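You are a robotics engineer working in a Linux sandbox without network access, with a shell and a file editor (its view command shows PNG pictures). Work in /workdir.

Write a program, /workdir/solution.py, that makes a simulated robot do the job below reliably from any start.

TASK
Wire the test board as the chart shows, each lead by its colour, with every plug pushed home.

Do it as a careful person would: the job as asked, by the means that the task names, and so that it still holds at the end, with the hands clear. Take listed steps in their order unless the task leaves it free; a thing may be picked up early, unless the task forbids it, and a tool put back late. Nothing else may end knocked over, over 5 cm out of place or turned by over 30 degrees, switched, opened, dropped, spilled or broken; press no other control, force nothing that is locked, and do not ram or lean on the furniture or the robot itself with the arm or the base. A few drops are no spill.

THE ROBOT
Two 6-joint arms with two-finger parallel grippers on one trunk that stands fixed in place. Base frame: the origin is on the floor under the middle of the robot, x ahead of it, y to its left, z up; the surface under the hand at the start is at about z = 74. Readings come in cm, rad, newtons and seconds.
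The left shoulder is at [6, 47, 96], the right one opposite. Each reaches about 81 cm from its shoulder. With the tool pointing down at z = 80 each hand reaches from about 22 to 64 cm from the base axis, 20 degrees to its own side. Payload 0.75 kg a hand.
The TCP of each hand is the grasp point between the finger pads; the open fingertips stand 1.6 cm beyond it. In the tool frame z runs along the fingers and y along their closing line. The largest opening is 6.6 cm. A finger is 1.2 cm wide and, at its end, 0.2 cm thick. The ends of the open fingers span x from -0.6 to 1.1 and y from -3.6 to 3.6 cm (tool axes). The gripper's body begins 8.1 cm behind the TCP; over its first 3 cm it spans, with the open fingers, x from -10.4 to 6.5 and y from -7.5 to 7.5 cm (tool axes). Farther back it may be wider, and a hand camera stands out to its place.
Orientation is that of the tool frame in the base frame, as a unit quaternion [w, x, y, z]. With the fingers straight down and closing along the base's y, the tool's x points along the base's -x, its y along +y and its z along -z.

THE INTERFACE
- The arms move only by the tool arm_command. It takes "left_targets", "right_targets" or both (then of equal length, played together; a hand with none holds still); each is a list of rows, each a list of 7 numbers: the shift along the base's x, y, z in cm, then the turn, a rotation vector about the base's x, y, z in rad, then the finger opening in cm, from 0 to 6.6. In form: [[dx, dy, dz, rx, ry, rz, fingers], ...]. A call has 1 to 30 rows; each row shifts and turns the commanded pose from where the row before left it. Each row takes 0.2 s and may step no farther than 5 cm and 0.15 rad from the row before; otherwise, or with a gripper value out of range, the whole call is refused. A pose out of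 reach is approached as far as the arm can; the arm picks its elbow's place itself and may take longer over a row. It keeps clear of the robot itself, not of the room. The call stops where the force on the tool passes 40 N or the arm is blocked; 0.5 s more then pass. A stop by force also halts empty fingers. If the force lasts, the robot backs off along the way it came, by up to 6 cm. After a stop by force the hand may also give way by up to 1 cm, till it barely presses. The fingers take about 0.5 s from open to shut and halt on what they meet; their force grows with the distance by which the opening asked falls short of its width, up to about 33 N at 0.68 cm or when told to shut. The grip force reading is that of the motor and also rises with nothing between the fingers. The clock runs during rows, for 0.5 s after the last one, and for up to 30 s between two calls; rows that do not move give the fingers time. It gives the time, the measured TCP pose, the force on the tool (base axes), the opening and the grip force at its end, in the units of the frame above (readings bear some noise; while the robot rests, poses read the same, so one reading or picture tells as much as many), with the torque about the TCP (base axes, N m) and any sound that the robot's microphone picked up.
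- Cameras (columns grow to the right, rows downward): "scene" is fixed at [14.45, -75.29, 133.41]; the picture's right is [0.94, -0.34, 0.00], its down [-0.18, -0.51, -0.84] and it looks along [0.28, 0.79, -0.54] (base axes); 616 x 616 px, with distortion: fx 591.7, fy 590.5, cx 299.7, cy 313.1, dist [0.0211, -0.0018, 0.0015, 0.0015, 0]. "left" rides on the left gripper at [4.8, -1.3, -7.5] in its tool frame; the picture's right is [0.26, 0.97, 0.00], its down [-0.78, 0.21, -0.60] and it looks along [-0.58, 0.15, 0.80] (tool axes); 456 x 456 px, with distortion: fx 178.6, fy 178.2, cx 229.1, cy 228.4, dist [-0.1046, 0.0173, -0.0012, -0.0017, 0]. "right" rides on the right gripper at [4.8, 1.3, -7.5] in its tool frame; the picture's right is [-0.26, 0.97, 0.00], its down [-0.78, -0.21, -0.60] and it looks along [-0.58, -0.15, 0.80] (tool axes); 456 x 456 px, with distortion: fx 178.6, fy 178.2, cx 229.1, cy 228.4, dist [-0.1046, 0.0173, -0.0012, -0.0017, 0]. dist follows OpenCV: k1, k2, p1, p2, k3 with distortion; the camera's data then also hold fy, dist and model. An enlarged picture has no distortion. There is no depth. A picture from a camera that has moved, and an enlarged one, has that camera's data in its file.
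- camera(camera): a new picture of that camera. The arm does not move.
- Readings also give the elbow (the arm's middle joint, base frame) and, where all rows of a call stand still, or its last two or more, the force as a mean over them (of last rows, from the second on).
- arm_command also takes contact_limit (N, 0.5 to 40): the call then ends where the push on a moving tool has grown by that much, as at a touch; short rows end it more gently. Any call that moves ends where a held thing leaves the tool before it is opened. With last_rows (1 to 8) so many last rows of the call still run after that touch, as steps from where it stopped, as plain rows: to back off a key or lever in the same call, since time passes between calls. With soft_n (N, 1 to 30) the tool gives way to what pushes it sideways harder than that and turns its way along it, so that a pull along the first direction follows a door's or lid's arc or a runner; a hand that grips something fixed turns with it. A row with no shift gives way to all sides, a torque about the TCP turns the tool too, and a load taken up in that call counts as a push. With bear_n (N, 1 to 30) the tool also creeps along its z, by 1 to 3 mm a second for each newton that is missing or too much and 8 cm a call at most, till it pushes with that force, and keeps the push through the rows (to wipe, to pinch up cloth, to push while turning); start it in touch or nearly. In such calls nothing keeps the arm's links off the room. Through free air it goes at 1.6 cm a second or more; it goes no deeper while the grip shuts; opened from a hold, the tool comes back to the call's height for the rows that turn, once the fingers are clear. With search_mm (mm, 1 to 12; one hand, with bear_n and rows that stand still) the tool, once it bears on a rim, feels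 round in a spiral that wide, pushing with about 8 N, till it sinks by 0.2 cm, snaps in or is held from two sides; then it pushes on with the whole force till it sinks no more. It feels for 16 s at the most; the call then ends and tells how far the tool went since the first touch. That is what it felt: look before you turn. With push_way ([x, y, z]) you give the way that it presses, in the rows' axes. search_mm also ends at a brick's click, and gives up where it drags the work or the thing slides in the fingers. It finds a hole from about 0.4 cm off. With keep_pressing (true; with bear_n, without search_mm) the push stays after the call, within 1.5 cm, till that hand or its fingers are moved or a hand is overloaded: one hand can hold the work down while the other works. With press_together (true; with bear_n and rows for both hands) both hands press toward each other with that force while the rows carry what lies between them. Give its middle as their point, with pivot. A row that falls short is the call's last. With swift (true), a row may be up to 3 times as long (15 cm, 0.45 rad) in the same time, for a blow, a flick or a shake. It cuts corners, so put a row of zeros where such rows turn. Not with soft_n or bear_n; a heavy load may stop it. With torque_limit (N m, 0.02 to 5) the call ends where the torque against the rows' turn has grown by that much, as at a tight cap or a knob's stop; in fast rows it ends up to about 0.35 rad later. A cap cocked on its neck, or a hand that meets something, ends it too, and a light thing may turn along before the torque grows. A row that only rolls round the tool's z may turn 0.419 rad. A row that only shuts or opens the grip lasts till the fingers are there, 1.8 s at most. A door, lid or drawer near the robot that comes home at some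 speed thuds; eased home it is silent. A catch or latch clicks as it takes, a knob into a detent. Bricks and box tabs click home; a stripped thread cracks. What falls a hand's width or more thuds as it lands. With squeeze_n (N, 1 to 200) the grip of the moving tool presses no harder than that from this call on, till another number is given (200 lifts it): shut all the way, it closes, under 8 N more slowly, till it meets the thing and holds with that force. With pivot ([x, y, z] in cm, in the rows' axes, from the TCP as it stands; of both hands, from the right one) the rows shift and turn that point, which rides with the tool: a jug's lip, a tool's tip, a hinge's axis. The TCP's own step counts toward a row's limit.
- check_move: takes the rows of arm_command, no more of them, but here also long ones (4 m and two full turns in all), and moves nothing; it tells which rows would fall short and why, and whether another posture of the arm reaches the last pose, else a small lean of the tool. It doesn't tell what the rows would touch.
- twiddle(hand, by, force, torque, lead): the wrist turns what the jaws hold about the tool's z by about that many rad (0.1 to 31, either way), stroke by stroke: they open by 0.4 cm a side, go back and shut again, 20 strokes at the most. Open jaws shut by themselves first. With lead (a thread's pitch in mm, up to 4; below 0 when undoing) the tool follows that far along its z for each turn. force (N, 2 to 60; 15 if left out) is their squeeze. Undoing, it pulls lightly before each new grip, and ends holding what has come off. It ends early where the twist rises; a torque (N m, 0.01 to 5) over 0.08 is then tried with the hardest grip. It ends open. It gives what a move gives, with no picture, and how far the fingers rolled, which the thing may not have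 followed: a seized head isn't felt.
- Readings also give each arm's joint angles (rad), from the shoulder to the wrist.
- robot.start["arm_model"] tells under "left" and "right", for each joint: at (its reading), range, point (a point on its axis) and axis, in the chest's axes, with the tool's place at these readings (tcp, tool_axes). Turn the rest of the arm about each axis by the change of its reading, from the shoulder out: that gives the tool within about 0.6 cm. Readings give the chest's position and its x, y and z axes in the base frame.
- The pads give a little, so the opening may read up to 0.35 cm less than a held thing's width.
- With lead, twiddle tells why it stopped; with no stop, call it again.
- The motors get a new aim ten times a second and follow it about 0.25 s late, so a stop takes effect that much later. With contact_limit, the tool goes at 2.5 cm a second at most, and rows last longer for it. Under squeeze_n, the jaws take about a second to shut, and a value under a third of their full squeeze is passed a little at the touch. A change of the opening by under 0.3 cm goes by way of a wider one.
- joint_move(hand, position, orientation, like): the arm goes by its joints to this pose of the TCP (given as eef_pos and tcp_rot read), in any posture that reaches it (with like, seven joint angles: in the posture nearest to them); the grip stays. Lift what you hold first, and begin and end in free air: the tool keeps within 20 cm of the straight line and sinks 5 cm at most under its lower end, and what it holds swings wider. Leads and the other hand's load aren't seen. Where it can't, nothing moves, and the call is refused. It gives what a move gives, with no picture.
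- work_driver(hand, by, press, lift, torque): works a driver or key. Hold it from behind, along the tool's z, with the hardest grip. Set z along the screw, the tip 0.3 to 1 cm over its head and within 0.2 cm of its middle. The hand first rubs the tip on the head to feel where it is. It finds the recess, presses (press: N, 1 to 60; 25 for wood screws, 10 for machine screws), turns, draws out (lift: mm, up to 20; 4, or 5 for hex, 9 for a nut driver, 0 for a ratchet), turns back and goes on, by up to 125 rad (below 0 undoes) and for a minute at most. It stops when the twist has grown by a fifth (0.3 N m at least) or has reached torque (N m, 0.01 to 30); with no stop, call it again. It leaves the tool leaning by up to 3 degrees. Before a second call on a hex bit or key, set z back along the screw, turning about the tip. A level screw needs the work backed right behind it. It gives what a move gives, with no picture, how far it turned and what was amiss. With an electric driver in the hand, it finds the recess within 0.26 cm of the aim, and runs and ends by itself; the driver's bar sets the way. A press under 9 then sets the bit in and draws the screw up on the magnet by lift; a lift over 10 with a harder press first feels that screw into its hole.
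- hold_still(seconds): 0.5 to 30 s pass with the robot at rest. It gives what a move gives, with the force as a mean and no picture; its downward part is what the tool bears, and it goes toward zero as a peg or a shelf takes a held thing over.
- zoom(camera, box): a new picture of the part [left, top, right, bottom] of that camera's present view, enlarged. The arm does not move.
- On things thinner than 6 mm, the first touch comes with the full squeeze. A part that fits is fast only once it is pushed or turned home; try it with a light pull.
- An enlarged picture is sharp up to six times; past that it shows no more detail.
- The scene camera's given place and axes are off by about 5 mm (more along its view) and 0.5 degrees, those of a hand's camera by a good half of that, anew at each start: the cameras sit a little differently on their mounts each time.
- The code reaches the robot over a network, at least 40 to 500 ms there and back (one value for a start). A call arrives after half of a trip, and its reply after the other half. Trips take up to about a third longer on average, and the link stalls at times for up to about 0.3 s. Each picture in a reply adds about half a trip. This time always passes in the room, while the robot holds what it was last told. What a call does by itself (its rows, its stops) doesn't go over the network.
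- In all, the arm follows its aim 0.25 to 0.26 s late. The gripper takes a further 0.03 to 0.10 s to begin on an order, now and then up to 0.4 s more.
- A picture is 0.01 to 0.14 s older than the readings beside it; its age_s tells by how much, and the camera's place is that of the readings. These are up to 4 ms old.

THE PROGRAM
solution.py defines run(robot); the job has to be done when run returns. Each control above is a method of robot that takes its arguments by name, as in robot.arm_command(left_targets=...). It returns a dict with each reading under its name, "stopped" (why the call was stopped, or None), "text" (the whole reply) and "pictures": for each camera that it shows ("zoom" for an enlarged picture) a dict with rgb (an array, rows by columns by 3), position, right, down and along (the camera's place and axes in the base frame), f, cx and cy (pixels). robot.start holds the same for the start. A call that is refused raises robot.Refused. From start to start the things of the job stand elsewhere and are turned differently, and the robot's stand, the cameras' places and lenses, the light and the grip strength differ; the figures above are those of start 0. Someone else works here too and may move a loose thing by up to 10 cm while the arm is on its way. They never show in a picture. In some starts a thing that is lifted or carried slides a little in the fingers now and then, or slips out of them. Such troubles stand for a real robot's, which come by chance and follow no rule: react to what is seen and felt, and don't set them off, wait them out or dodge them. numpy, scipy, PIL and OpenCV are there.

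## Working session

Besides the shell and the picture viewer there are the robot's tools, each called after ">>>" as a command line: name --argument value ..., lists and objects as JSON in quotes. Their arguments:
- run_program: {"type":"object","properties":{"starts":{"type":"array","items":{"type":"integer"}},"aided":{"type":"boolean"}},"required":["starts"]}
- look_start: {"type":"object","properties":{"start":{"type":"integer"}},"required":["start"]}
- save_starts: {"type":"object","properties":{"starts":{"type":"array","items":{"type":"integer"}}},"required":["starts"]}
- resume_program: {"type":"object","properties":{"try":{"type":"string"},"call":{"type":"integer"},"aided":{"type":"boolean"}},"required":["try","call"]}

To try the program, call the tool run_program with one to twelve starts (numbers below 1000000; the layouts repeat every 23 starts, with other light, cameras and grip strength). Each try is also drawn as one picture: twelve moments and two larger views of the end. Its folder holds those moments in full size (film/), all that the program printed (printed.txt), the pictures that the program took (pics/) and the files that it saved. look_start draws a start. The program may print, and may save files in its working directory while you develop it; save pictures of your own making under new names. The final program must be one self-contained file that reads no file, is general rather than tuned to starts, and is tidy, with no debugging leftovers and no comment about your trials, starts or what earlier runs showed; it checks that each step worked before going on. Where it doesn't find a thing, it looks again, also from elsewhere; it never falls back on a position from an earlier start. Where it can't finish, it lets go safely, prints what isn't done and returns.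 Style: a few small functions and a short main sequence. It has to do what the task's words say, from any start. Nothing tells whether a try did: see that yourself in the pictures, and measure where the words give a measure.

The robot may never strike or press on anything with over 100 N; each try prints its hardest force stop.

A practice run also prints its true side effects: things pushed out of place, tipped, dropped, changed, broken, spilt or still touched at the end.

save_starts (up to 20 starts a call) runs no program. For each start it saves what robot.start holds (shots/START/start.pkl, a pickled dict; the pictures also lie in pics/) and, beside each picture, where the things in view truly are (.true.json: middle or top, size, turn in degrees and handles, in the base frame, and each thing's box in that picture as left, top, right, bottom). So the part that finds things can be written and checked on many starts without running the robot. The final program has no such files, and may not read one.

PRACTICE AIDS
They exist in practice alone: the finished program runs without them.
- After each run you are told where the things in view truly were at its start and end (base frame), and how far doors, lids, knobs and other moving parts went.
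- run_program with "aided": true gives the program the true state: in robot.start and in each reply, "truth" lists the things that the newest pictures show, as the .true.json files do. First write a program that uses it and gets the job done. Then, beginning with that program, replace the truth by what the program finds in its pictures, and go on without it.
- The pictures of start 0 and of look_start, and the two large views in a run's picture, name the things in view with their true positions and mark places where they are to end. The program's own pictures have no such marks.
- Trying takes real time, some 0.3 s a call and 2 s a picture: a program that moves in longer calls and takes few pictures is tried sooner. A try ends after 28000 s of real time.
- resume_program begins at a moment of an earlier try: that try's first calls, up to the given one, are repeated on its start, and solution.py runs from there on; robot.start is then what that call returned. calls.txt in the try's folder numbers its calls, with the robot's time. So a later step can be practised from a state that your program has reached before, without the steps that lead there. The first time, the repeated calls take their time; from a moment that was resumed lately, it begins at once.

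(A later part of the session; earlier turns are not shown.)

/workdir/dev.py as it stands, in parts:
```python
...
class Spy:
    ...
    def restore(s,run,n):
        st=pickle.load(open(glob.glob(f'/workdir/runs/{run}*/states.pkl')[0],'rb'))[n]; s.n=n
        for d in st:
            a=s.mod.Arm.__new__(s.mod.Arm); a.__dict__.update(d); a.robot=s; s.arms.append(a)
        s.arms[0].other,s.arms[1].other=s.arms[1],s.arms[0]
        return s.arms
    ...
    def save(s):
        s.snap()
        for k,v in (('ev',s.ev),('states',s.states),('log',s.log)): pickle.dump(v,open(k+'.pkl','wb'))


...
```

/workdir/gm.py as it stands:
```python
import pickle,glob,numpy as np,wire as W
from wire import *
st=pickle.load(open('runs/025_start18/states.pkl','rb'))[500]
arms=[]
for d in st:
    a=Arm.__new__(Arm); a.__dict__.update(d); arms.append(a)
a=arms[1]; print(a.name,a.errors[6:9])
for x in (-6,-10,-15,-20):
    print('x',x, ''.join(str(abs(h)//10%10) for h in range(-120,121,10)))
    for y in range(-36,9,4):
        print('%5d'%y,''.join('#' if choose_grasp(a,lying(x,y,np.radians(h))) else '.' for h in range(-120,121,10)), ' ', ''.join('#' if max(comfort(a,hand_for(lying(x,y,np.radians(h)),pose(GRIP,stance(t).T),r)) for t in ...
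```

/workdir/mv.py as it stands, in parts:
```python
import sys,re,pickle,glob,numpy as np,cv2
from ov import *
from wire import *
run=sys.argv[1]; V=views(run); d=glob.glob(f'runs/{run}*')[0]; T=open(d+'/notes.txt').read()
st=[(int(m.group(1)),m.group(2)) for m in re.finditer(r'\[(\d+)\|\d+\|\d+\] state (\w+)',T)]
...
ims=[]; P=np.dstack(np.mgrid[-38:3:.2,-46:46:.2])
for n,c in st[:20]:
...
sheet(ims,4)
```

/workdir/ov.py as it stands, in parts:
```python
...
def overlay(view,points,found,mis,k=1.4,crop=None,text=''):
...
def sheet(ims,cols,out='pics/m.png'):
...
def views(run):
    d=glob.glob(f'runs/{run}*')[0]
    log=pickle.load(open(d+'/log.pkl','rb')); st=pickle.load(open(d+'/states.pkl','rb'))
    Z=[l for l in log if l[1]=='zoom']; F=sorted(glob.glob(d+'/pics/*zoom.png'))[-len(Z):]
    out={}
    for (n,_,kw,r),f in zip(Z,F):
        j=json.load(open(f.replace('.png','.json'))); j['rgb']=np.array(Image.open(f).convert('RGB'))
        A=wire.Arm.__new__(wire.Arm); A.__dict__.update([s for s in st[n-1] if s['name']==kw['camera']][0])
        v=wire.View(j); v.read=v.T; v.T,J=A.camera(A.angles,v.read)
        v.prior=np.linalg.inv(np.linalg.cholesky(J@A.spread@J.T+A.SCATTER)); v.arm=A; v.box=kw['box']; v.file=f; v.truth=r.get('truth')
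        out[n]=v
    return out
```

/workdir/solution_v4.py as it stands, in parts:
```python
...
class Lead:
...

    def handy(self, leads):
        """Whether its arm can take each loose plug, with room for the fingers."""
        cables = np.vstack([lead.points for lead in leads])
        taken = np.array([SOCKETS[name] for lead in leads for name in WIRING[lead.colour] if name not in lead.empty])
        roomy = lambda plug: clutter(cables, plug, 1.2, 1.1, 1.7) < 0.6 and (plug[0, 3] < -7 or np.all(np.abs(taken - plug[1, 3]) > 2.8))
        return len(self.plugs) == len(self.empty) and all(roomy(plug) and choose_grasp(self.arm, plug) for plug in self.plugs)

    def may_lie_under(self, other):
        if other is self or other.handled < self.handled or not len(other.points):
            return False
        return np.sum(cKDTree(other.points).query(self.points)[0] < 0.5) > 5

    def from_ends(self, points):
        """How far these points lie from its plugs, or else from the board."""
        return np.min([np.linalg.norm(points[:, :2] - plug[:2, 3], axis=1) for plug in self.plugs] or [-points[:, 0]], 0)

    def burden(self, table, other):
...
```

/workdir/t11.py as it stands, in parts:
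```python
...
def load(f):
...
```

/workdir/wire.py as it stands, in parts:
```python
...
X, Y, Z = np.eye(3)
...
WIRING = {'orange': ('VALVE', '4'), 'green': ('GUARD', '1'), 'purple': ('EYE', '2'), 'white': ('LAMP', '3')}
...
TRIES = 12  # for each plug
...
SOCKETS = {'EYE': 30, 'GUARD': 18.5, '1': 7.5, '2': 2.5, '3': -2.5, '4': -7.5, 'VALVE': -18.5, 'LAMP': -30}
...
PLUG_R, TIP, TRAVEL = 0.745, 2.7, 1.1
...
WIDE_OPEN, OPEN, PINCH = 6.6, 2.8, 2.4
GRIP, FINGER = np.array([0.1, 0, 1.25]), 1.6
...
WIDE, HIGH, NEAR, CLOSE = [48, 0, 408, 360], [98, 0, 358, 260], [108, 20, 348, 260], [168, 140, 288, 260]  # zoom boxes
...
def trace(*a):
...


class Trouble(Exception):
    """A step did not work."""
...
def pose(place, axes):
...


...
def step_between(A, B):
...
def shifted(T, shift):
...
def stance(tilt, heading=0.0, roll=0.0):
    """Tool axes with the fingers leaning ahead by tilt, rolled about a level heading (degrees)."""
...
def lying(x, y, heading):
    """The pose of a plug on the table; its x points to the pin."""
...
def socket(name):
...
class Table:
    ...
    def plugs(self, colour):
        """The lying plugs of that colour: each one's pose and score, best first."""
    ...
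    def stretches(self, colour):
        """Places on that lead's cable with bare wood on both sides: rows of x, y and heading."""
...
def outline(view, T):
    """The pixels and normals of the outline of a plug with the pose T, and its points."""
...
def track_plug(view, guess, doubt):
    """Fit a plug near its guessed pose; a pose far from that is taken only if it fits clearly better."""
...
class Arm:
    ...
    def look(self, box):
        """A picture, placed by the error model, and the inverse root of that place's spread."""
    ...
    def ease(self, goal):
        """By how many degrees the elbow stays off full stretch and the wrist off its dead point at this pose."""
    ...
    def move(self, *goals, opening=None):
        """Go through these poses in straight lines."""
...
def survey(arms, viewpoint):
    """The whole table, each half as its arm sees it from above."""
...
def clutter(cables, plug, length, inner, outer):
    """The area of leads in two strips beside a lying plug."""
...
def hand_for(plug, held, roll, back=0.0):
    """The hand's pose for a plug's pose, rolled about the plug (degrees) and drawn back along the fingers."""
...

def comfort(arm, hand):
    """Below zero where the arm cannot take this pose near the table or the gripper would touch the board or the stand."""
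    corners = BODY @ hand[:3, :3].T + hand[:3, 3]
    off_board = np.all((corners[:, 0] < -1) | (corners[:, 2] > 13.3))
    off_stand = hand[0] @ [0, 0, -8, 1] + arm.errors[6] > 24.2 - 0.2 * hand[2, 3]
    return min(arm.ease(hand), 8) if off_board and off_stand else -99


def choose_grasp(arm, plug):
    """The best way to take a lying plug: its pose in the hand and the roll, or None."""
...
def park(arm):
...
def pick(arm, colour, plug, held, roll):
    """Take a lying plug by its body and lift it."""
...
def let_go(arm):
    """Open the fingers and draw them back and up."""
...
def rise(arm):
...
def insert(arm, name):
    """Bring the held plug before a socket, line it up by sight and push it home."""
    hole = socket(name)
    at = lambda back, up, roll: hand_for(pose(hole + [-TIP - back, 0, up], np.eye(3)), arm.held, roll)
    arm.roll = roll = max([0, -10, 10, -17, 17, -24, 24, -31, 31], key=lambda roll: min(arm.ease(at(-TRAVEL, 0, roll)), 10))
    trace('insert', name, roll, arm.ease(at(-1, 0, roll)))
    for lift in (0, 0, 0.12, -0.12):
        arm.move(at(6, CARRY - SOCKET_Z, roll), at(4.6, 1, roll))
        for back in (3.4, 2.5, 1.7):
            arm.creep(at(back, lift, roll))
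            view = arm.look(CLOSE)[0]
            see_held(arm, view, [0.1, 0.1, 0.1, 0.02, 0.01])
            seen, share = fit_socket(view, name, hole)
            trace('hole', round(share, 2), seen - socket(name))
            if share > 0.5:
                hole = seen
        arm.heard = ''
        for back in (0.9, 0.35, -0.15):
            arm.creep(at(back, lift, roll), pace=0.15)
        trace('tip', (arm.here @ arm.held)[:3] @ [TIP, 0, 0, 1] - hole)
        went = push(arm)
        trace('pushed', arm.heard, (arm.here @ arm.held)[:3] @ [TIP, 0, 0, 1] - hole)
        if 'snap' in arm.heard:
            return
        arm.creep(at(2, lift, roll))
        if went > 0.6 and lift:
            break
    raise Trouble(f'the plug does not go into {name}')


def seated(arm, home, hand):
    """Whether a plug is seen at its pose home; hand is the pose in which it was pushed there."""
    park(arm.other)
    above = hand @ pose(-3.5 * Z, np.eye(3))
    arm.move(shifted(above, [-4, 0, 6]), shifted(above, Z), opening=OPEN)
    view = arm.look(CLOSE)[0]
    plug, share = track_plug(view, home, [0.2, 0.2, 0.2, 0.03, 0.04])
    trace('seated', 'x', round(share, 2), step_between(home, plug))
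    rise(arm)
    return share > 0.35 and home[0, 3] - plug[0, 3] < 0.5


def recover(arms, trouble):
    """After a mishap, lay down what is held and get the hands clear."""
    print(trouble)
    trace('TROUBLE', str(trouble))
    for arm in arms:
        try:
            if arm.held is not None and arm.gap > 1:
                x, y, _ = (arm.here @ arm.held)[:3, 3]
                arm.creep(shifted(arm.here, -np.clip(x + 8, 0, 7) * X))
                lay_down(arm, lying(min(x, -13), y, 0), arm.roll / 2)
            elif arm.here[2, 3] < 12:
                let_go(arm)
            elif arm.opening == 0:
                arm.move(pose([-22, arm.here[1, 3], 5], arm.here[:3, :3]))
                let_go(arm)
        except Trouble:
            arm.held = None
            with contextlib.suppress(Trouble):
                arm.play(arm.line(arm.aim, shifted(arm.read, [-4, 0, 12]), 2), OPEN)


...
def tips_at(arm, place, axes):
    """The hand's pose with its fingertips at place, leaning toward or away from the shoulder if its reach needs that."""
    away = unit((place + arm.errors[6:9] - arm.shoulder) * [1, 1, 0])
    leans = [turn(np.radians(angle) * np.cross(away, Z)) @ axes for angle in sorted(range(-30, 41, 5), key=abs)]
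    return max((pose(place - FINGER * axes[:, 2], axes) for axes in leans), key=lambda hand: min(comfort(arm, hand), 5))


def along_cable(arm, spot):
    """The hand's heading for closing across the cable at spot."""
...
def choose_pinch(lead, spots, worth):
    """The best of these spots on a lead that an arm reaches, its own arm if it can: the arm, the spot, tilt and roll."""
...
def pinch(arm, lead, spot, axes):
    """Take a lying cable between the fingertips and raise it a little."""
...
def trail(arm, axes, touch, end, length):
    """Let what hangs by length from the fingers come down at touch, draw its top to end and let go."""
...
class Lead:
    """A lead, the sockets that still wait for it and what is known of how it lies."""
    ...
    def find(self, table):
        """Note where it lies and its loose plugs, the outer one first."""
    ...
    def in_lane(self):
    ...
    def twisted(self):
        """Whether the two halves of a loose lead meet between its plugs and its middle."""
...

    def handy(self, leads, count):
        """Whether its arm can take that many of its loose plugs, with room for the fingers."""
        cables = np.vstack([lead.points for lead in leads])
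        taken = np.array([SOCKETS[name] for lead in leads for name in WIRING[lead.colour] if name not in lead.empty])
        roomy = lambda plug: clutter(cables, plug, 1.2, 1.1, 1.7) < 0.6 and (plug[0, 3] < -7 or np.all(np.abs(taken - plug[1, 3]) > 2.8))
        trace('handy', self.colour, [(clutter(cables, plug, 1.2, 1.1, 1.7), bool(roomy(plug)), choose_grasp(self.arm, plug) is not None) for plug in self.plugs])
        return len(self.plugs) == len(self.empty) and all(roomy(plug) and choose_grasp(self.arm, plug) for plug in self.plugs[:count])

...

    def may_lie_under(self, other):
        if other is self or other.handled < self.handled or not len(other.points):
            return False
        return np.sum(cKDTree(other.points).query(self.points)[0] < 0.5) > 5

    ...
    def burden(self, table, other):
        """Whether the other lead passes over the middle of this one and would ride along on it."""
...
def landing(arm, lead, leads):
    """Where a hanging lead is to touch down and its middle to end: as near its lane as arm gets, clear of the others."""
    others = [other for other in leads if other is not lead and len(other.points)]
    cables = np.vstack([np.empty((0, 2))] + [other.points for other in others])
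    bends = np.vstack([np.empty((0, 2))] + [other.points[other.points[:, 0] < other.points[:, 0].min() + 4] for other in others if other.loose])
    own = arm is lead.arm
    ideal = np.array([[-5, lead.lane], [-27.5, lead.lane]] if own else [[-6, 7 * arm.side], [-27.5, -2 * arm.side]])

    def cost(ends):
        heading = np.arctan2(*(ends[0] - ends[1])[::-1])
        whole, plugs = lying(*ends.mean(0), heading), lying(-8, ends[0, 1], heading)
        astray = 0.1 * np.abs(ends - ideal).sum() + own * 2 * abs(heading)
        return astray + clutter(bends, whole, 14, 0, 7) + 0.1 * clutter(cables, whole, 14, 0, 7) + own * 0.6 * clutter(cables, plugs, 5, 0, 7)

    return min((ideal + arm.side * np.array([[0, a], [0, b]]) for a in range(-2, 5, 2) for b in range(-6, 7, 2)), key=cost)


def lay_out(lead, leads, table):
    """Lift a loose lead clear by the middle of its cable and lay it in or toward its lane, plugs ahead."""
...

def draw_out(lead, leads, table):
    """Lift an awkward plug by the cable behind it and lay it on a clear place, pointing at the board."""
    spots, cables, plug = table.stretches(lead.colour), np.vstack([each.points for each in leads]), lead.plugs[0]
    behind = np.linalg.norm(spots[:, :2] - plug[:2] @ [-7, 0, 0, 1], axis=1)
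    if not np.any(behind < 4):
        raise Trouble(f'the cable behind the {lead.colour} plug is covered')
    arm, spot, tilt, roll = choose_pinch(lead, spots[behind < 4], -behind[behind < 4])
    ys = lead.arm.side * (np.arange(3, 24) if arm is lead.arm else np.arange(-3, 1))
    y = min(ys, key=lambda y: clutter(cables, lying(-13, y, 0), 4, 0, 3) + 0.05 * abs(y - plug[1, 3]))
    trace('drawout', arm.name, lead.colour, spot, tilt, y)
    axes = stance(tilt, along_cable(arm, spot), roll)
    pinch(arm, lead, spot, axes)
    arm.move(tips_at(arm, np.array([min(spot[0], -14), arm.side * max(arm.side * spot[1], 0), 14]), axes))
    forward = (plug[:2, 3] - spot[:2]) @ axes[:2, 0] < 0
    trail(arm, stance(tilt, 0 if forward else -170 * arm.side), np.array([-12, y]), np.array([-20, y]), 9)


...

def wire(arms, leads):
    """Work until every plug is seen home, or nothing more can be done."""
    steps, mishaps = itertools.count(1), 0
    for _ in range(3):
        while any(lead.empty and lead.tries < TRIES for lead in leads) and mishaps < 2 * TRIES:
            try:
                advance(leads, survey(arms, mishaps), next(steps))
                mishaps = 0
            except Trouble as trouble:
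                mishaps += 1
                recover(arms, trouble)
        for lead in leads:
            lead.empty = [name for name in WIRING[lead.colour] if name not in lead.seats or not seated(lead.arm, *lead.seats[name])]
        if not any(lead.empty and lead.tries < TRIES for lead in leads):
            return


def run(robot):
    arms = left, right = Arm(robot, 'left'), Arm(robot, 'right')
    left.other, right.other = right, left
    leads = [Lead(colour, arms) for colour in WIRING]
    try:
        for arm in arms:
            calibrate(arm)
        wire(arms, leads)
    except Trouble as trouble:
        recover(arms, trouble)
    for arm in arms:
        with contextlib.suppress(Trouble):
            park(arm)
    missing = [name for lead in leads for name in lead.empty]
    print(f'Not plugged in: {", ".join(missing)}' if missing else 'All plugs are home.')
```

View /workdir/pics/a.png

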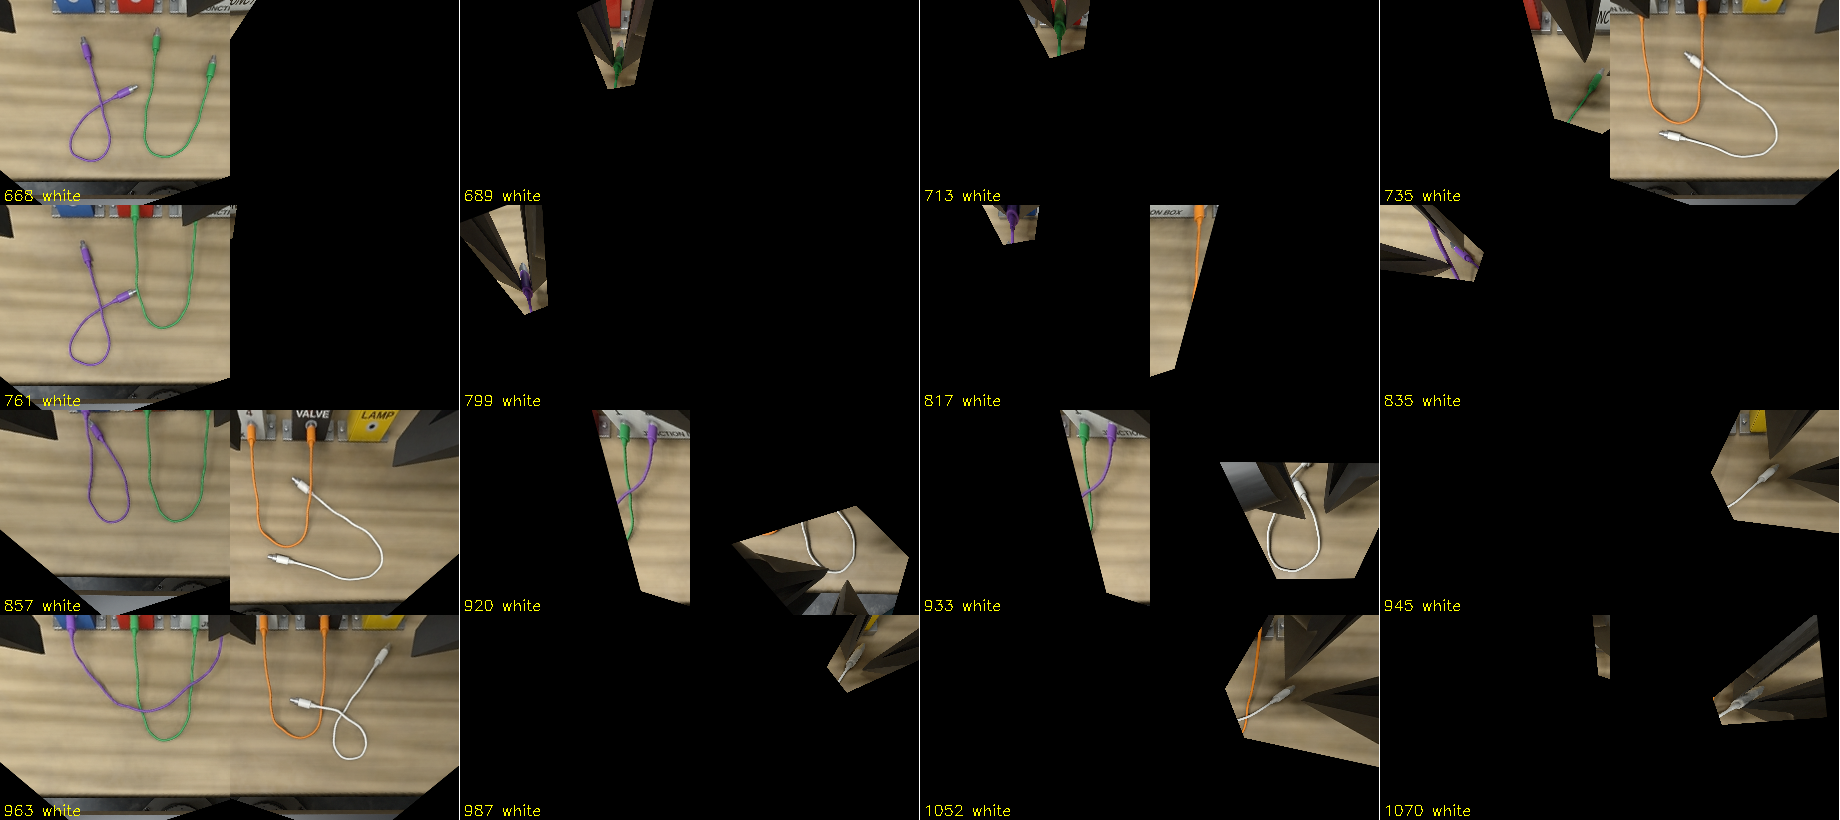

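View /workdir/pics/b.png

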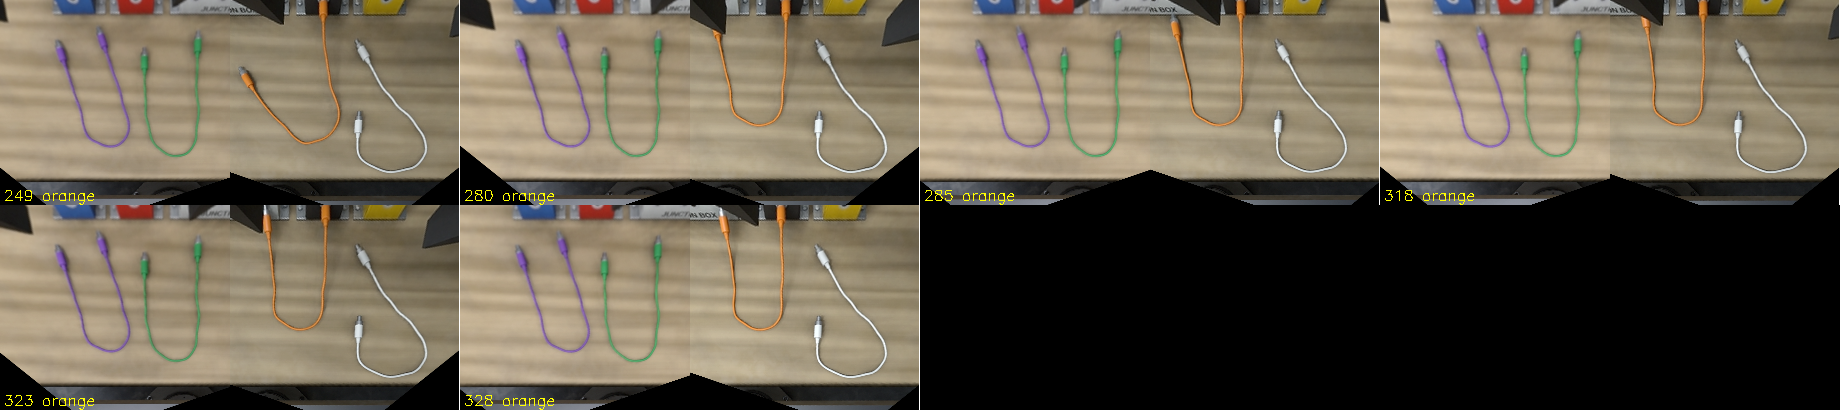

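```bash
cd /workdir && ls runs/025_start20/pics/*zoom.png | wc -l; ls runs/025_start20/pics/*zoom.png | sed -n '1,3p;$p'; ls runs/025_start20/pics/*zoom.png | tail -62 | head -62 | xargs -n1 basename | tr '\n' ' '; python - <<'EOF'
import pickle
log=pickle.load(open('/workdir/runs/025_start20/log.pkl','rb')); Z=[l[0] for l in log if l[1]=='zoom']; print(len(Z),Z[:3],Z[-62:])
EOF
sed -i 's/for t in (30,24,18) for r in (0,10,-10,20,-20)/for t in (30,24,18) for r in (0,10,-10)/; s/for x in (-6,-10,-15,-20)/for x in (-7,-13)/' gm.py; python gm.py
```

```text
237
runs/025_start20/pics/003_zoom.png
runs/025_start20/pics/006_zoom.png
runs/025_start20/pics/008_zoom.png
runs/025_start20/pics/998_zoom.png
694_zoom.png 696_zoom.png 702_zoom.png 706_zoom.png 708_zoom.png 710_zoom.png 724_zoom.png 727_zoom.png 730_zoom.png 746_zoom.png 749_zoom.png 755_zoom.png 770_zoom.png 773_zoom.png 778_zoom.png 793_zoom.png 796_zoom.png 799_zoom.png 801_zoom.png 803_zoom.png 808_zoom.png 812_zoom.png 820_zoom.png 823_zoom.png 826_zoom.png 828_zoom.png 830_zoom.png 835_zoom.png 839_zoom.png 841_zoom.png 843_zoom.png 858_zoom.png 861_zoom.png 865_zoom.png 877_zoom.png 880_zoom.png 884_zoom.png 895_zoom.png 898_zoom.png 902_zoom.png 918_zoom.png 921_zoom.png 924_zoom.png 926_zoom.png 928_zoom.png 933_zoom.png 937_zoom.png 939_zoom.png 941_zoom.png 955_zoom.png 958_zoom.png 962_zoom.png 966_zoom.png 969_zoom.png 972_zoom.png 976_zoom.png 979_zoom.png 982_zoom.png 985_zoom.png 990_zoom.png 995_zoom.png 998_zoom.png 237 [3, 5, 7] [873, 875, 877, 891, 894, 898, 901, 904, 907, 911, 914, 917, 920, 925, 930, 933, 937, 942, 945, 948, 950, 952, 960, 963, 967, 984, 987, 990, 992, 994, 999, 1003, 1005, 1007, 1023, 1026, 1030, 1033, 1036, 1039, 1043, 1046, 1049, 1052, 1056, 1067, 1070, 1073, 1075, 1077, 1082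, 1086, 1088, 1090, 1104, 1107, 1111, 1114, 1117, 1120, 1124, 1127]
right [52.81327933 -2.83843502 73.96631128]
x -7 2109876543210123456789012
  -36 ....#########............   ....#########............
  -32 ....##########...........   ....##########...........
  -28 ....###########..........   ....###########.#........
  -24 ....############.........   ....##############.......
  -20 ....############.........   ....###############......
  -16 ....#############........   ....#################....
  -12 ....##############.......   ....#################....
   -8 ....################.....   ....#################....
   -4 .....################....   ....#################....
    0 .......##############....   ......###############....
    4 .........############....   .........############....
    8 ...........##########....   ...........##########....
x -13 2109876543210123456789012
  -36 #############.......#####   ##############.....######
  -32 #############........####   ###############....######
  -28 .#############.......####   ################....#####
  -24 .##############......####   #################...#####
  -20 .###############......###   ##################..#####
  -16 .################.....###   #########################
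  -12 .#################...####   .########################
   -8 ..#################..####   .########################
   -4 ...######################   ..#######################
    0 .....####################   ....#####################
    4 .......##################   .......##################
    8 ..........###############   .........################
```

```bash
cd /workdir && sed -i "s#F=sorted(glob.glob(d+'/pics/\*zoom.png'))#F=sorted(glob.glob(d+'/pics/*zoom.png'),key=lambda f:int(f.split('/')[-1].split('_')[0]))#" ov.py && python mv.py 025_start20 660:1075 && cp pics/m.png pics/a.png && python mv.py 025_start22 433:560 && cp pics/m.png pics/b.png; cat > gm2.py <<'EOF'
exec(open('gm.py').read().split('a=arms[1]')[0])
for n in SOCKETS:
    a=arms[0] if n in('EYE','GUARD','1','2') else arms[1]
    for t in (30,24,18):
        at=lambda r:hand_for(pose(socket(n)+[-TIP+TRAVEL,0,0],np.eye(3)),pose(GRIP,stance(t).T),r)
        print(n,t,[(r,round(a.ease(at(r))),round(comfort(a,at(r)))) for r in (0,-10,10,-17,17)])
EOF
python gm2.py
```

```text
EYE 30 [(0, 10, 8), (-10, -1, -1), (10, 20, 8), (-17, -9, -9), (17, 27, 8)]
EYE 24 [(0, 15, 8), (-10, 4, 4), (10, 26, 8), (-17, -4, -4), (17, 33, 8)]
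EYE 18 [(0, 21, 8), (-10, 10, -99), (10, 32, -99), (-17, 2, -99), (17, 39, -99)]
GUARD 30 [(0, 23, 8), (-10, 10, 8), (10, 34, 8), (-17, 2, 2), (17, 36, 8)]
GUARD 24 [(0, 27, 8), (-10, 15, 8), (10, 36, 8), (-17, 5, 5), (17, 30, 8)]
GUARD 18 [(0, 32, 8), (-10, 19, -99), (10, 29, -99), (-17, 9, -99), (17, 23, -99)]
1 30 [(0, 19, 8), (-10, 25, 8), (10, 6, 6), (-17, 15, 8), (17, -8, -8)]
1 24 [(0, 13, 8), (-10, 24, 8), (10, -4, -4), (-17, 18, 8), (17, -23, -23)]
1 18 [(0, 4, 4), (-10, 18, -99), (10, -23, -99), (-17, 21, -99), (17, -23, -99)]
2 30 [(0, -5, -5), (-10, 12, 8), (10, -23, -23), (-17, 20, 8), (17, -23, -23)]
2 24 [(0, -21, -21), (-10, 6, 6), (10, -23, -23), (-17, 15, 8), (17, -23, -23)]
2 18 [(0, -23, -23), (-10, -4, -99), (10, -23, -99), (-17, 8, -99), (17, -23, -99)]
3 30 [(0, 24, 8), (-10, 12, 8), (10, 22, 8), (-17, 2, 2), (17, 13, 8)]
3 24 [(0, 18, 8), (-10, 4, 4), (10, 25, 8), (-17, -11, -11), (17, 15, 8)]
3 18 [(0, 11, 8), (-10, -8, -99), (10, 23, -99), (-17, -23, -99), (17, 18, -99)]
4 30 [(0, 28, 8), (-10, 30, 8), (10, 16, 8), (-17, 23, 8), (17, 6, 6)]
4 24 [(0, 32, 8), (-10, 24, 8), (10, 19, 8), (-17, 16, 8), (17, 9, 8)]
4 18 [(0, 27, 8), (-10, 17, -99), (10, 22, -99), (-17, 7, -99), (17, 13, -99)]
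VALVE 30 [(0, 15, 8), (-10, 26, 8), (10, 3, 3), (-17, 34, 8), (17, -5, -5)]
VALVE 24 [(0, 19, 8), (-10, 31, 8), (10, 7, 7), (-17, 39, 8), (17, -1, -1)]
VALVE 18 [(0, 24, 8), (-10, 36, -99), (10, 12, -99), (-17, 40, -99), (17, 3, -99)]
LAMP 30 [(0, 3, 3), (-10, 13, 8), (10, -7, -7), (-17, 20, 8), (17, -14, -14)]
LAMP 24 [(0, 9, 8), (-10, 19, 8), (10, -1, -1), (-17, 26, 8), (17, -8, -8)]
LAMP 18 [(0, 15, 8), (-10, 25, -99), (10, 5, -99), (-17, 32, -99), (17, -2, -99)]
```

View /workdir/pics/a.png

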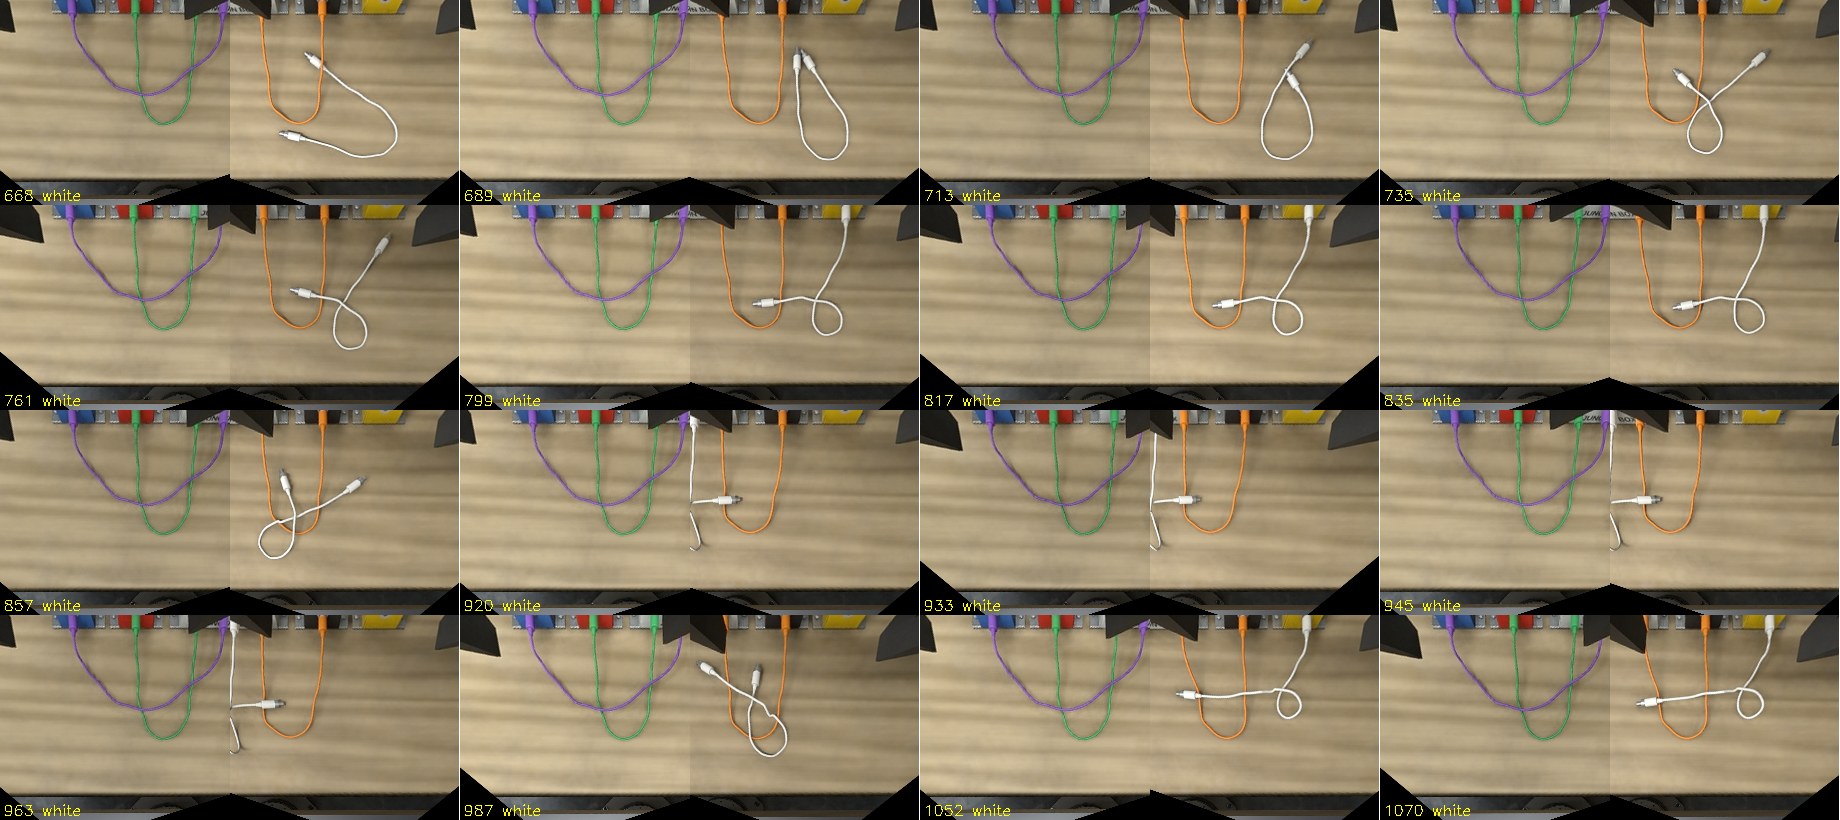

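View /workdir/pics/b.png

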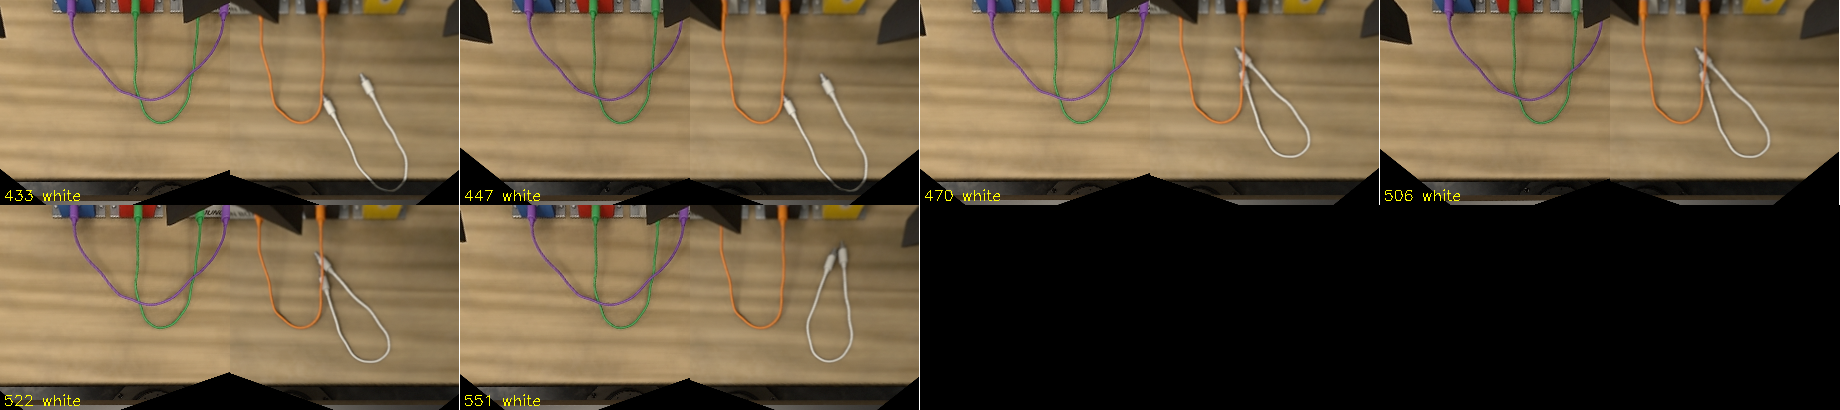

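```bash
cd /workdir && grep seated runs/025_start22/notes.txt; grep -h seated runs/02[135]*/notes.txt | awk '{print $4,$5,$6}' | tr -d '[' | awk '{print $2}' | sort -n | awk '{a[NR]=$1} END{print NR; for(i=1;i<=8;i++) printf "%s ",a[i]; print ""; for(i=NR-4;i<=NR;i++) printf "%s ",a[i]}'; cat > t22.py <<'EOF'
from ov import *
from wire import *
ev=pickle.load(open('runs/025_start22/ev.pkl','rb')); ims=[]
for k,n,a in ev:
    if k=='keep' and (624<=n<=635 or 708<=n<=716):
        view,guess,doubt,best,s1,s2=a
        for T in (guess,best):
            at,normal,pts=outline(view,T); ims.append(overlay(view,None,at,at[:,0]*0,k=1.0,text=f'{n} {s1:.2f} {s2:.2f} {step_between(guess,T)[:3].round(2)}'))
sheet(ims[:8],4)
EOF
python t22.py
```

```text
[623|1208|1844] seated x 0.71 [-0.62  0.08  0.29  0.02  5.28 -0.4 ]
[626|1214|1849] seated x 0.72 [ 0.15 -0.02 -0.21 -0.    0.67  0.58]
[630|1223|1857] seated x 0.86 [-0.17  0.04 -0.07 -0.    3.22 -1.32]
[633|1228|1863] seated x 0.77 [ 0.07  0.01 -0.15 -0.    0.44 -0.11]
[636|1234|1869] seated x 0.84 [-0.23 -0.05  0.01 -0.    3.33 -0.25]
[639|1241|1875] seated x 0.74 [-0.15  0.17 -0.03  0.01 -1.64 -4.67]
[643|1250|1884] seated x 0.78 [-0.24  0.06  0.12  0.    4.91  0.62]
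[646|1256|1889] seated x 0.78 [-0.26 -0.02  0.19  0.   -0.27  0.55]
[709|1369|2026] seated x 0.61 [-0.15  0.02 -0.04 -0.    0.49  1.12]
[712|1376|2032] seated x 0.7 [ 0.14 -0.02 -0.2  -0.    0.55  0.67]
[716|1385|2040] seated x 0.89 [-0.18  0.02 -0.09 -0.    3.22 -1.4 ]
[719|1390|2045] seated x 0.76 [ 0.04  0.02 -0.19 -0.    0.29 -0.1 ]
[722|1396|2050] seated x 0.89 [-0.23 -0.04  0.01 -0.    3.22 -0.2 ]
[725|1402|2057] seated x 0.76 [-0.17  0.17  0.01  0.   -0.76 -4.76]
[729|1411|2066] seated x 0.78 [-0.22  0.06  0.13  0.    5.13  0.48]
[732|1418|2073] seated x 0.79 [-0.23 -0.    0.16 -0.   -0.37  0.59]
159
-0.62 -0.37 -0.34 -0.32 -0.32 -0.29 -0.28 -0.27 
0.14 0.14 0.14 0.15 0.15 
```

View /workdir/pics/m.png

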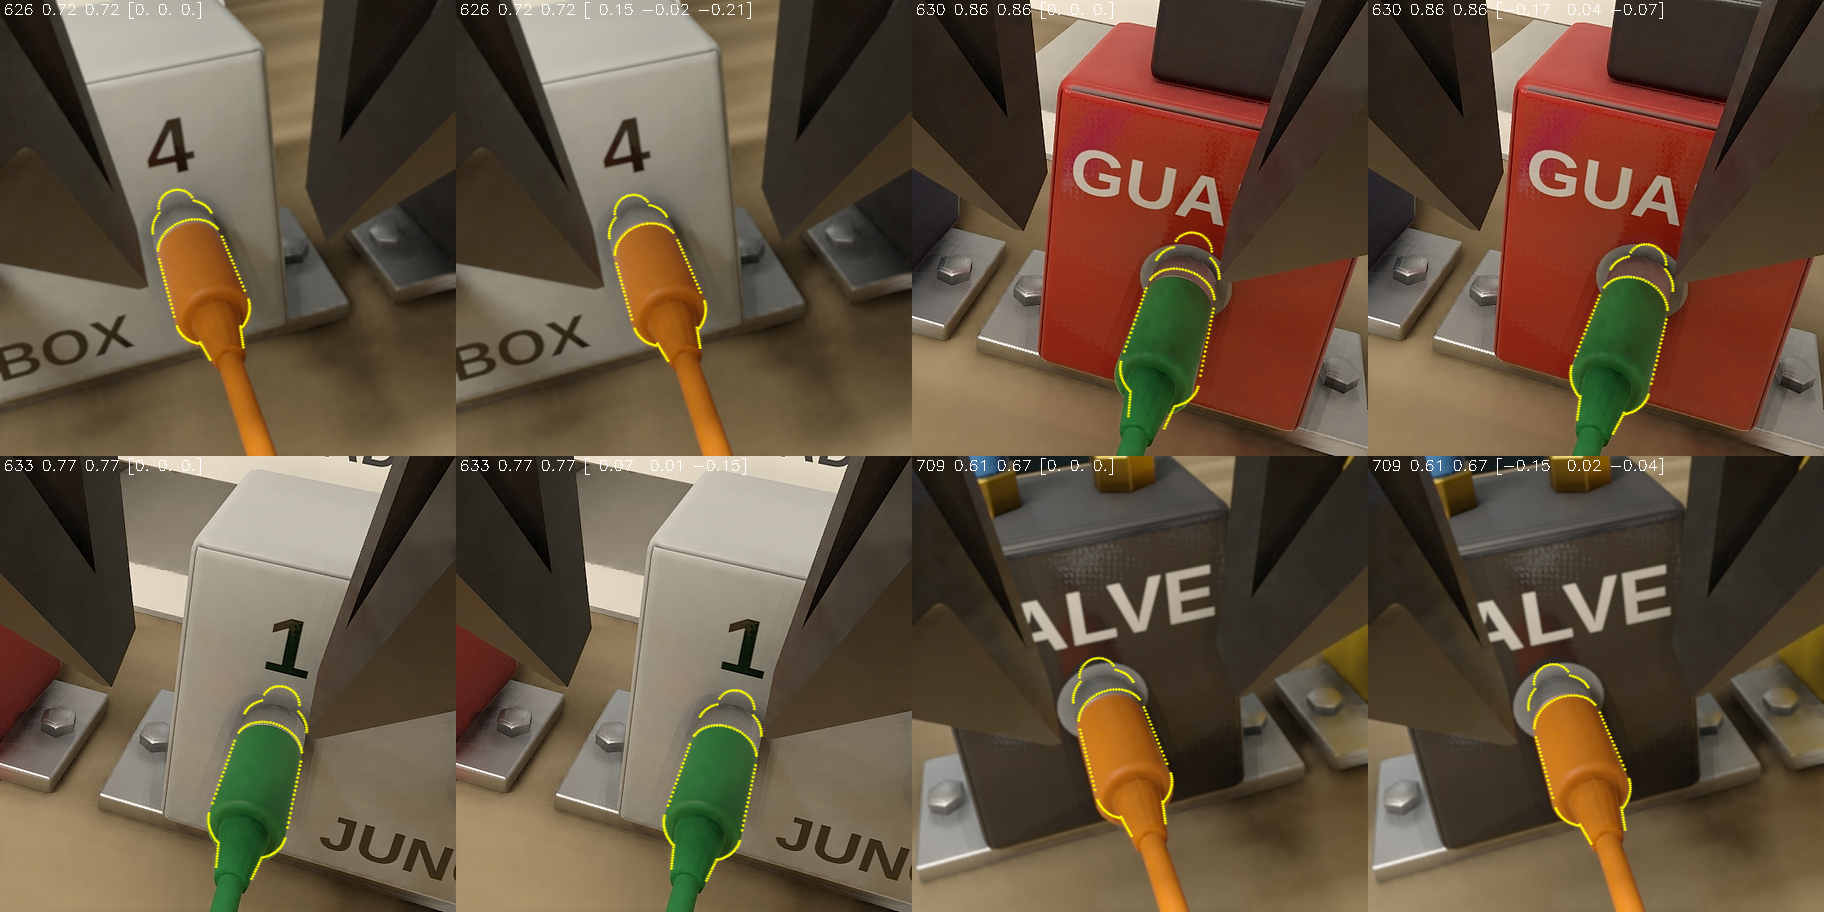

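```bash
cd /workdir && cp wire.py wire_v5.py && python - <<'EOF'
s=open('wire.py').read()
def rep(a,b):
    global s
    assert s.count(a)==1,(s.count(a),a)
    s=s.replace(a,b)
def cut(a,b,new):
    global s
    i=s.index(a); j=s.index(b,i); s=s[:i]+new+s[j:]
cut("def seated(","def recover(",'''def seated(arm, home, hand):
    """Whether a plug is seen at its pose home, on a first or a second look; hand is the pose that pushed it there."""
    park(arm.other)
    above = hand @ pose(-3.5 * Z, np.eye(3))
    arm.move(shifted(above, [-4, 0, 6]), opening=OPEN)
    for shift in ([0, 0, 1], [-1.5, 0, 0.5]):
        arm.move(shifted(above, shift))
        view = arm.look(CLOSE)[0]
        plug, share = track_plug(view, home, [0.2, 0.2, 0.2, 0.03, 0.04])
        sight, off = plug[:3, 3] - view.T[:3, 3], home[:3, 3] - plug[:3, 3]
        good = share > 0.35 and off[0] - off[2] * sight[0] / sight[2] < 0.5
        trace('seated', 'x', round(share, 2), np.r_[off[2] * sight[0] / sight[2] - off[0], step_between(home, plug)[:3]])
        if good:
            break
    rise(arm)
    return good


''')
rep("""    arm.move(shifted(above, [-4, 0, 6]), opening=OPEN)
    for shift in ([0, 0, 1], [-1.5, 0, 0.5]):
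        arm.move(shifted(above, shift))
""","""    for path in ([[-4, 0, 6], [0, 0, 1]], [[-1.5, 0, 0.5]]):
        arm.move(*(shifted(above, shift) for shift in path), opening=OPEN)
""")
rep("""    arm.roll = roll = max([0, -10, 10, -17, 17, -24, 24, -31, 31], key=lambda roll: min(arm.ease(at(-TRAVEL, 0, roll)), 10))
""","""    arm.roll = roll = max([0, -10, 10, -17, 17, -24, 24, -31, 31], key=lambda roll: comfort(arm, at(-TRAVEL, 0, roll), 10))
    if comfort(arm, at(-TRAVEL, 0, roll)) < 0:
        raise Trouble('the plug has turned in the fingers')
""")
rep("def comfort(arm, hand):","def comfort(arm, hand, enough=8):")
rep("min(arm.ease(hand), 8) if","min(arm.ease(hand), enough) if")
rep("key=lambda hand: min(comfort(arm, hand), 5))","key=lambda hand: comfort(arm, hand, 5))")
cut("    def handy(self, leads, count):","    def may_lie_under",'''    def handy(self, leads):
        """For each loose plug, whether its arm can take it, with room for the fingers."""
        cables = np.vstack([lead.points for lead in leads])
        taken = np.array([SOCKETS[name] for lead in leads for name in WIRING[lead.colour] if name not in lead.empty])
        roomy = lambda plug: clutter(cables, plug, 1.2, 1.1, 1.7) < 0.6 and (plug[0, 3] < -7 or np.all(np.abs(taken - plug[1, 3]) > 2.8))
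        trace('handy', self.colour, [(clutter(cables, plug, 1.2, 1.1, 1.7), bool(roomy(plug)), choose_grasp(self.arm, plug) is not None) for plug in self.plugs])
        return [bool(roomy(plug) and choose_grasp(self.arm, plug)) for plug in self.plugs]

    def lies_well(self, leads):
        """Whether a loose lead can be plugged in as it lies; less is asked of one that has been laid several times."""
        if len(self.plugs) < 2:
            return False
        outer, inner = self.handy(leads)
        return (inner or outer and self.moves > 2) and not self.twisted() and not any(map(self.may_lie_under, leads))

''')
rep("""    ideal = np.array([[-5, lead.lane], [-27.5, lead.lane]] if own else [[-6, 7 * arm.side], [-27.5, -2 * arm.side]])
""","""    splay = arm.side * max(abs(lead.lane) - 17, 0)
    ideal = np.array([[-5, lead.lane + 0.2 * splay], [-27.5 + 0.15 * abs(splay), lead.lane - 0.8 * splay]] if own else
                     [[-6, 7 * arm.side], [-27.5, -2 * arm.side]])
""")
rep("""        astray = 0.1 * np.abs(ends - ideal).sum() + own * 2 * abs(heading)
""","""        astray = 0.1 * np.abs(ends - ideal).sum() + own * 2 * abs(heading - splay / 23)
""")
cut("def draw_out(","def wire(",'''def draw_out(lead, leads, table, plug, reach):
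    """Lift an awkward plug by the cable, about reach behind it, and lay it on a clear place, pointing at the board."""
    spots, cables = table.stretches(lead.colour), np.vstack([each.points for each in leads])
    off = np.linalg.norm(spots[:, :2] - plug[:2] @ [-reach, 0, 0, 1], axis=1)
    if not np.any(off < 4):
        raise Trouble(f'the cable behind the {lead.colour} plug is not in sight')
    arm, spot, tilt, roll = choose_pinch(lead, spots[off < 4], -off[off < 4])
    ys = lead.arm.side * (np.arange(3, 24) if arm is lead.arm else np.arange(-3, 1))
    y = min(ys, key=lambda y: clutter(cables, lying(-13, y, 0), 4, 0, 3) + 0.05 * abs(y - plug[1, 3]))
    trace('drawout', arm.name, lead.colour, spot, tilt, y)
    axes = stance(tilt, along_cable(arm, spot), roll)
    pinch(arm, lead, spot, axes)
    arm.move(tips_at(arm, np.array([min(spot[0], -14), arm.side * max(arm.side * spot[1], 0), reach + 7]), axes))
    forward = (plug[:2, 3] - spot[:2]) @ axes[:2, 0] < 0
    trail(arm, stance(tilt, 0 if forward else -170 * arm.side), np.array([-15.5 + reach / 2, y]), np.array([-16.5 - reach / 2, y]), reach + 2)


def plug_in(lead, which):
    """Take the lead's outer (0) or inner (1) loose plug to its socket on that side."""
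    arm, plug, name = lead.arm, lead.plugs[which], lead.empty[which]
    trace('chosen', plug[:2, 3], name)
    pick(arm, lead.colour, plug, *choose_grasp(arm, plug))
    insert(arm, name)
    lead.seats[lead.empty.pop(which)] = arm.here @ arm.held, arm.here
    lead.tries = lead.moves = 0
    let_go(arm)


def advance(leads, table, step):
    """Do what is next: first bring the loose leads to their lanes, then plug them in, laying anew what lies badly."""
    for lead in leads:
        lead.find(table)
    waiting = [lead for lead in leads if lead.empty and lead.tries < TRIES]
    astray = [lead for lead in waiting if lead.loose and not lead.in_lane() and lead.moves < 4]
    lead = min(astray, key=lambda lead: (lead.moves, -abs(lead.lane))) if astray else waiting[0]
    lead.tries += 1
    trace('state', lead.colour, lead.moves, bool(astray), [o.colour for o in leads if lead.may_lie_under(o)])
    handy, bold = lead.handy(leads), lead.tries % 3 == 0
    if lead.loose and (astray or not lead.plugs or lead.moves < 5 and not lead.lies_well(leads)):
        lead = next((other for other in waiting if other.moves < 3 and lead.burden(table, other) and not other.burden(table, lead)), lead)
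        lay_out(lead, leads, table)
        lead.moves += 1
    elif any(handy):
        plug_in(lead, handy.index(True))
    elif lead.plugs and bold and choose_grasp(lead.arm, lead.plugs[0]):
        plug_in(lead, 0)
    elif lead.plugs:
        draw_out(lead, leads, table, lead.plugs[0], 7)
    elif bold:  # a plug that is nowhere on the table hangs in its socket or lies at the board's foot
        draw_out(lead, leads, table, lying(-3, SOCKETS[lead.empty[0]], 0), 12)
    else:
        raise Trouble(f'no loose {lead.colour} plug is in sight')
    lead.handled = step


''')
cut("def wire(","def run(",'''def wire(arms, leads):
    """Work in rounds, each ending with a look at every plug, until all are seen home or nothing more can be done."""
    steps = itertools.count(1)
    for _ in range(3):
        mishaps = 0
        while any(lead.empty and lead.tries < TRIES for lead in leads) and mishaps < 2 * TRIES:
            try:
                advance(leads, survey(arms, mishaps), next(steps))
                mishaps = 0
            except Trouble as trouble:
                mishaps += 1
                recover(arms, trouble)
        for lead in leads:
            lead.empty = [name for name in WIRING[lead.colour] if name not in lead.seats or not seated(lead.arm, *lead.seats[name])]
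            lead.tries = lead.moves = 0
        if not any(lead.empty for lead in leads):
            return


''')
open('wire.py','w').write(s)
EOF
cat > res.py <<'EOF'
import sys; sys.path.insert(0,'/workdir')
import wire as W, dev, itertools
def go(robot,run,n,empty,moves=0,only=None,steps=8):
    robot=dev.Spy(robot,W); arms=tuple(robot.restore(run,n))
    try:
        leads=[W.Lead(c,arms) for c in W.WIRING]
        for l in leads:
            l.empty=list(empty.get(l.colour,[])); l.moves=moves
            if l.empty: l.handled=0.5
        mis=0
        for step in range(1,steps+1):
            if not any(l.empty for l in leads): break
            try: W.advance(leads,W.survey(arms,mis),step); mis=0
            except W.Trouble as t: mis+=1; W.recover(arms,t)
        W.survey(arms,0)
    finally: robot.save()
EOF
cat > solution.py <<'EOF'
import sys; sys.path.insert(0,'/workdir')
import res
def run(robot): res.go(robot,'025_start18',318,{'orange':['4']},steps=6)
EOF
python -c "import wire"; sed -n '312,322p;531,536p' runs/025_start18/calls.txt; grep -n "\[31[0-9]|" runs/025_start18/notes.txt | cut -c1-120
```

```text
312 598.4 s arm_command
313 599.9 s arm_command
314 602.9 s arm_command
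315 603.1 s zoom
316 604.8 s arm_command
317 606.9 s arm_command
318 607.0 s zoom
319 617.5 s arm_command
320 617.7 s zoom
321 619.8 s arm_command
322 621.7 s arm_command
531 1035.5 s arm_command
532 1037.6 s arm_command
533 1037.7 s zoom
534 1044.2 s arm_command
535 1044.3 s check_move
536 1044.5 s check_move
240:[310|594|1080] TROUBLE the plug slipped out of the fingers
241:[312|598|1083] creep right [ 0.08 -0.16 -1.51 -0.88  0.7   0.12] [47, 40, 82, -35, 42, 68]
242:[318|607|1097] survey  orange [] T [(-2.7, -8.0, 3.3, 4, 116), (-1.9, -18.7, 4.5, 0, 90)]
243:[318|607|1101] survey  green [[-6.7, 6.4, 0, 1.68], [-10.1, 17.0, 0, 1.67]] T [(-6.4, 6.0, 0.7, 178, 90), (-9.7, 16.
244:[318|607|1104] survey  purple [[-8.3, 33.4, 20, 1.74], [-5.6, 25.3, 20, 1.73]] T [(-8.1, 33.3, 0.7, 18, 90), (-5.4, 
245:[318|607|1106] survey  white [[-22.8, -25.7, -5, 1.61], [-8.3, -27.0, 30, 1.59]] T [(-22.3, -25.8, 0.8, -3, 90), (-7
246:[318|607|1106] state orange 0 False []
247:[318|607|1106] TROUBLE no loose orange plug is in sight
```

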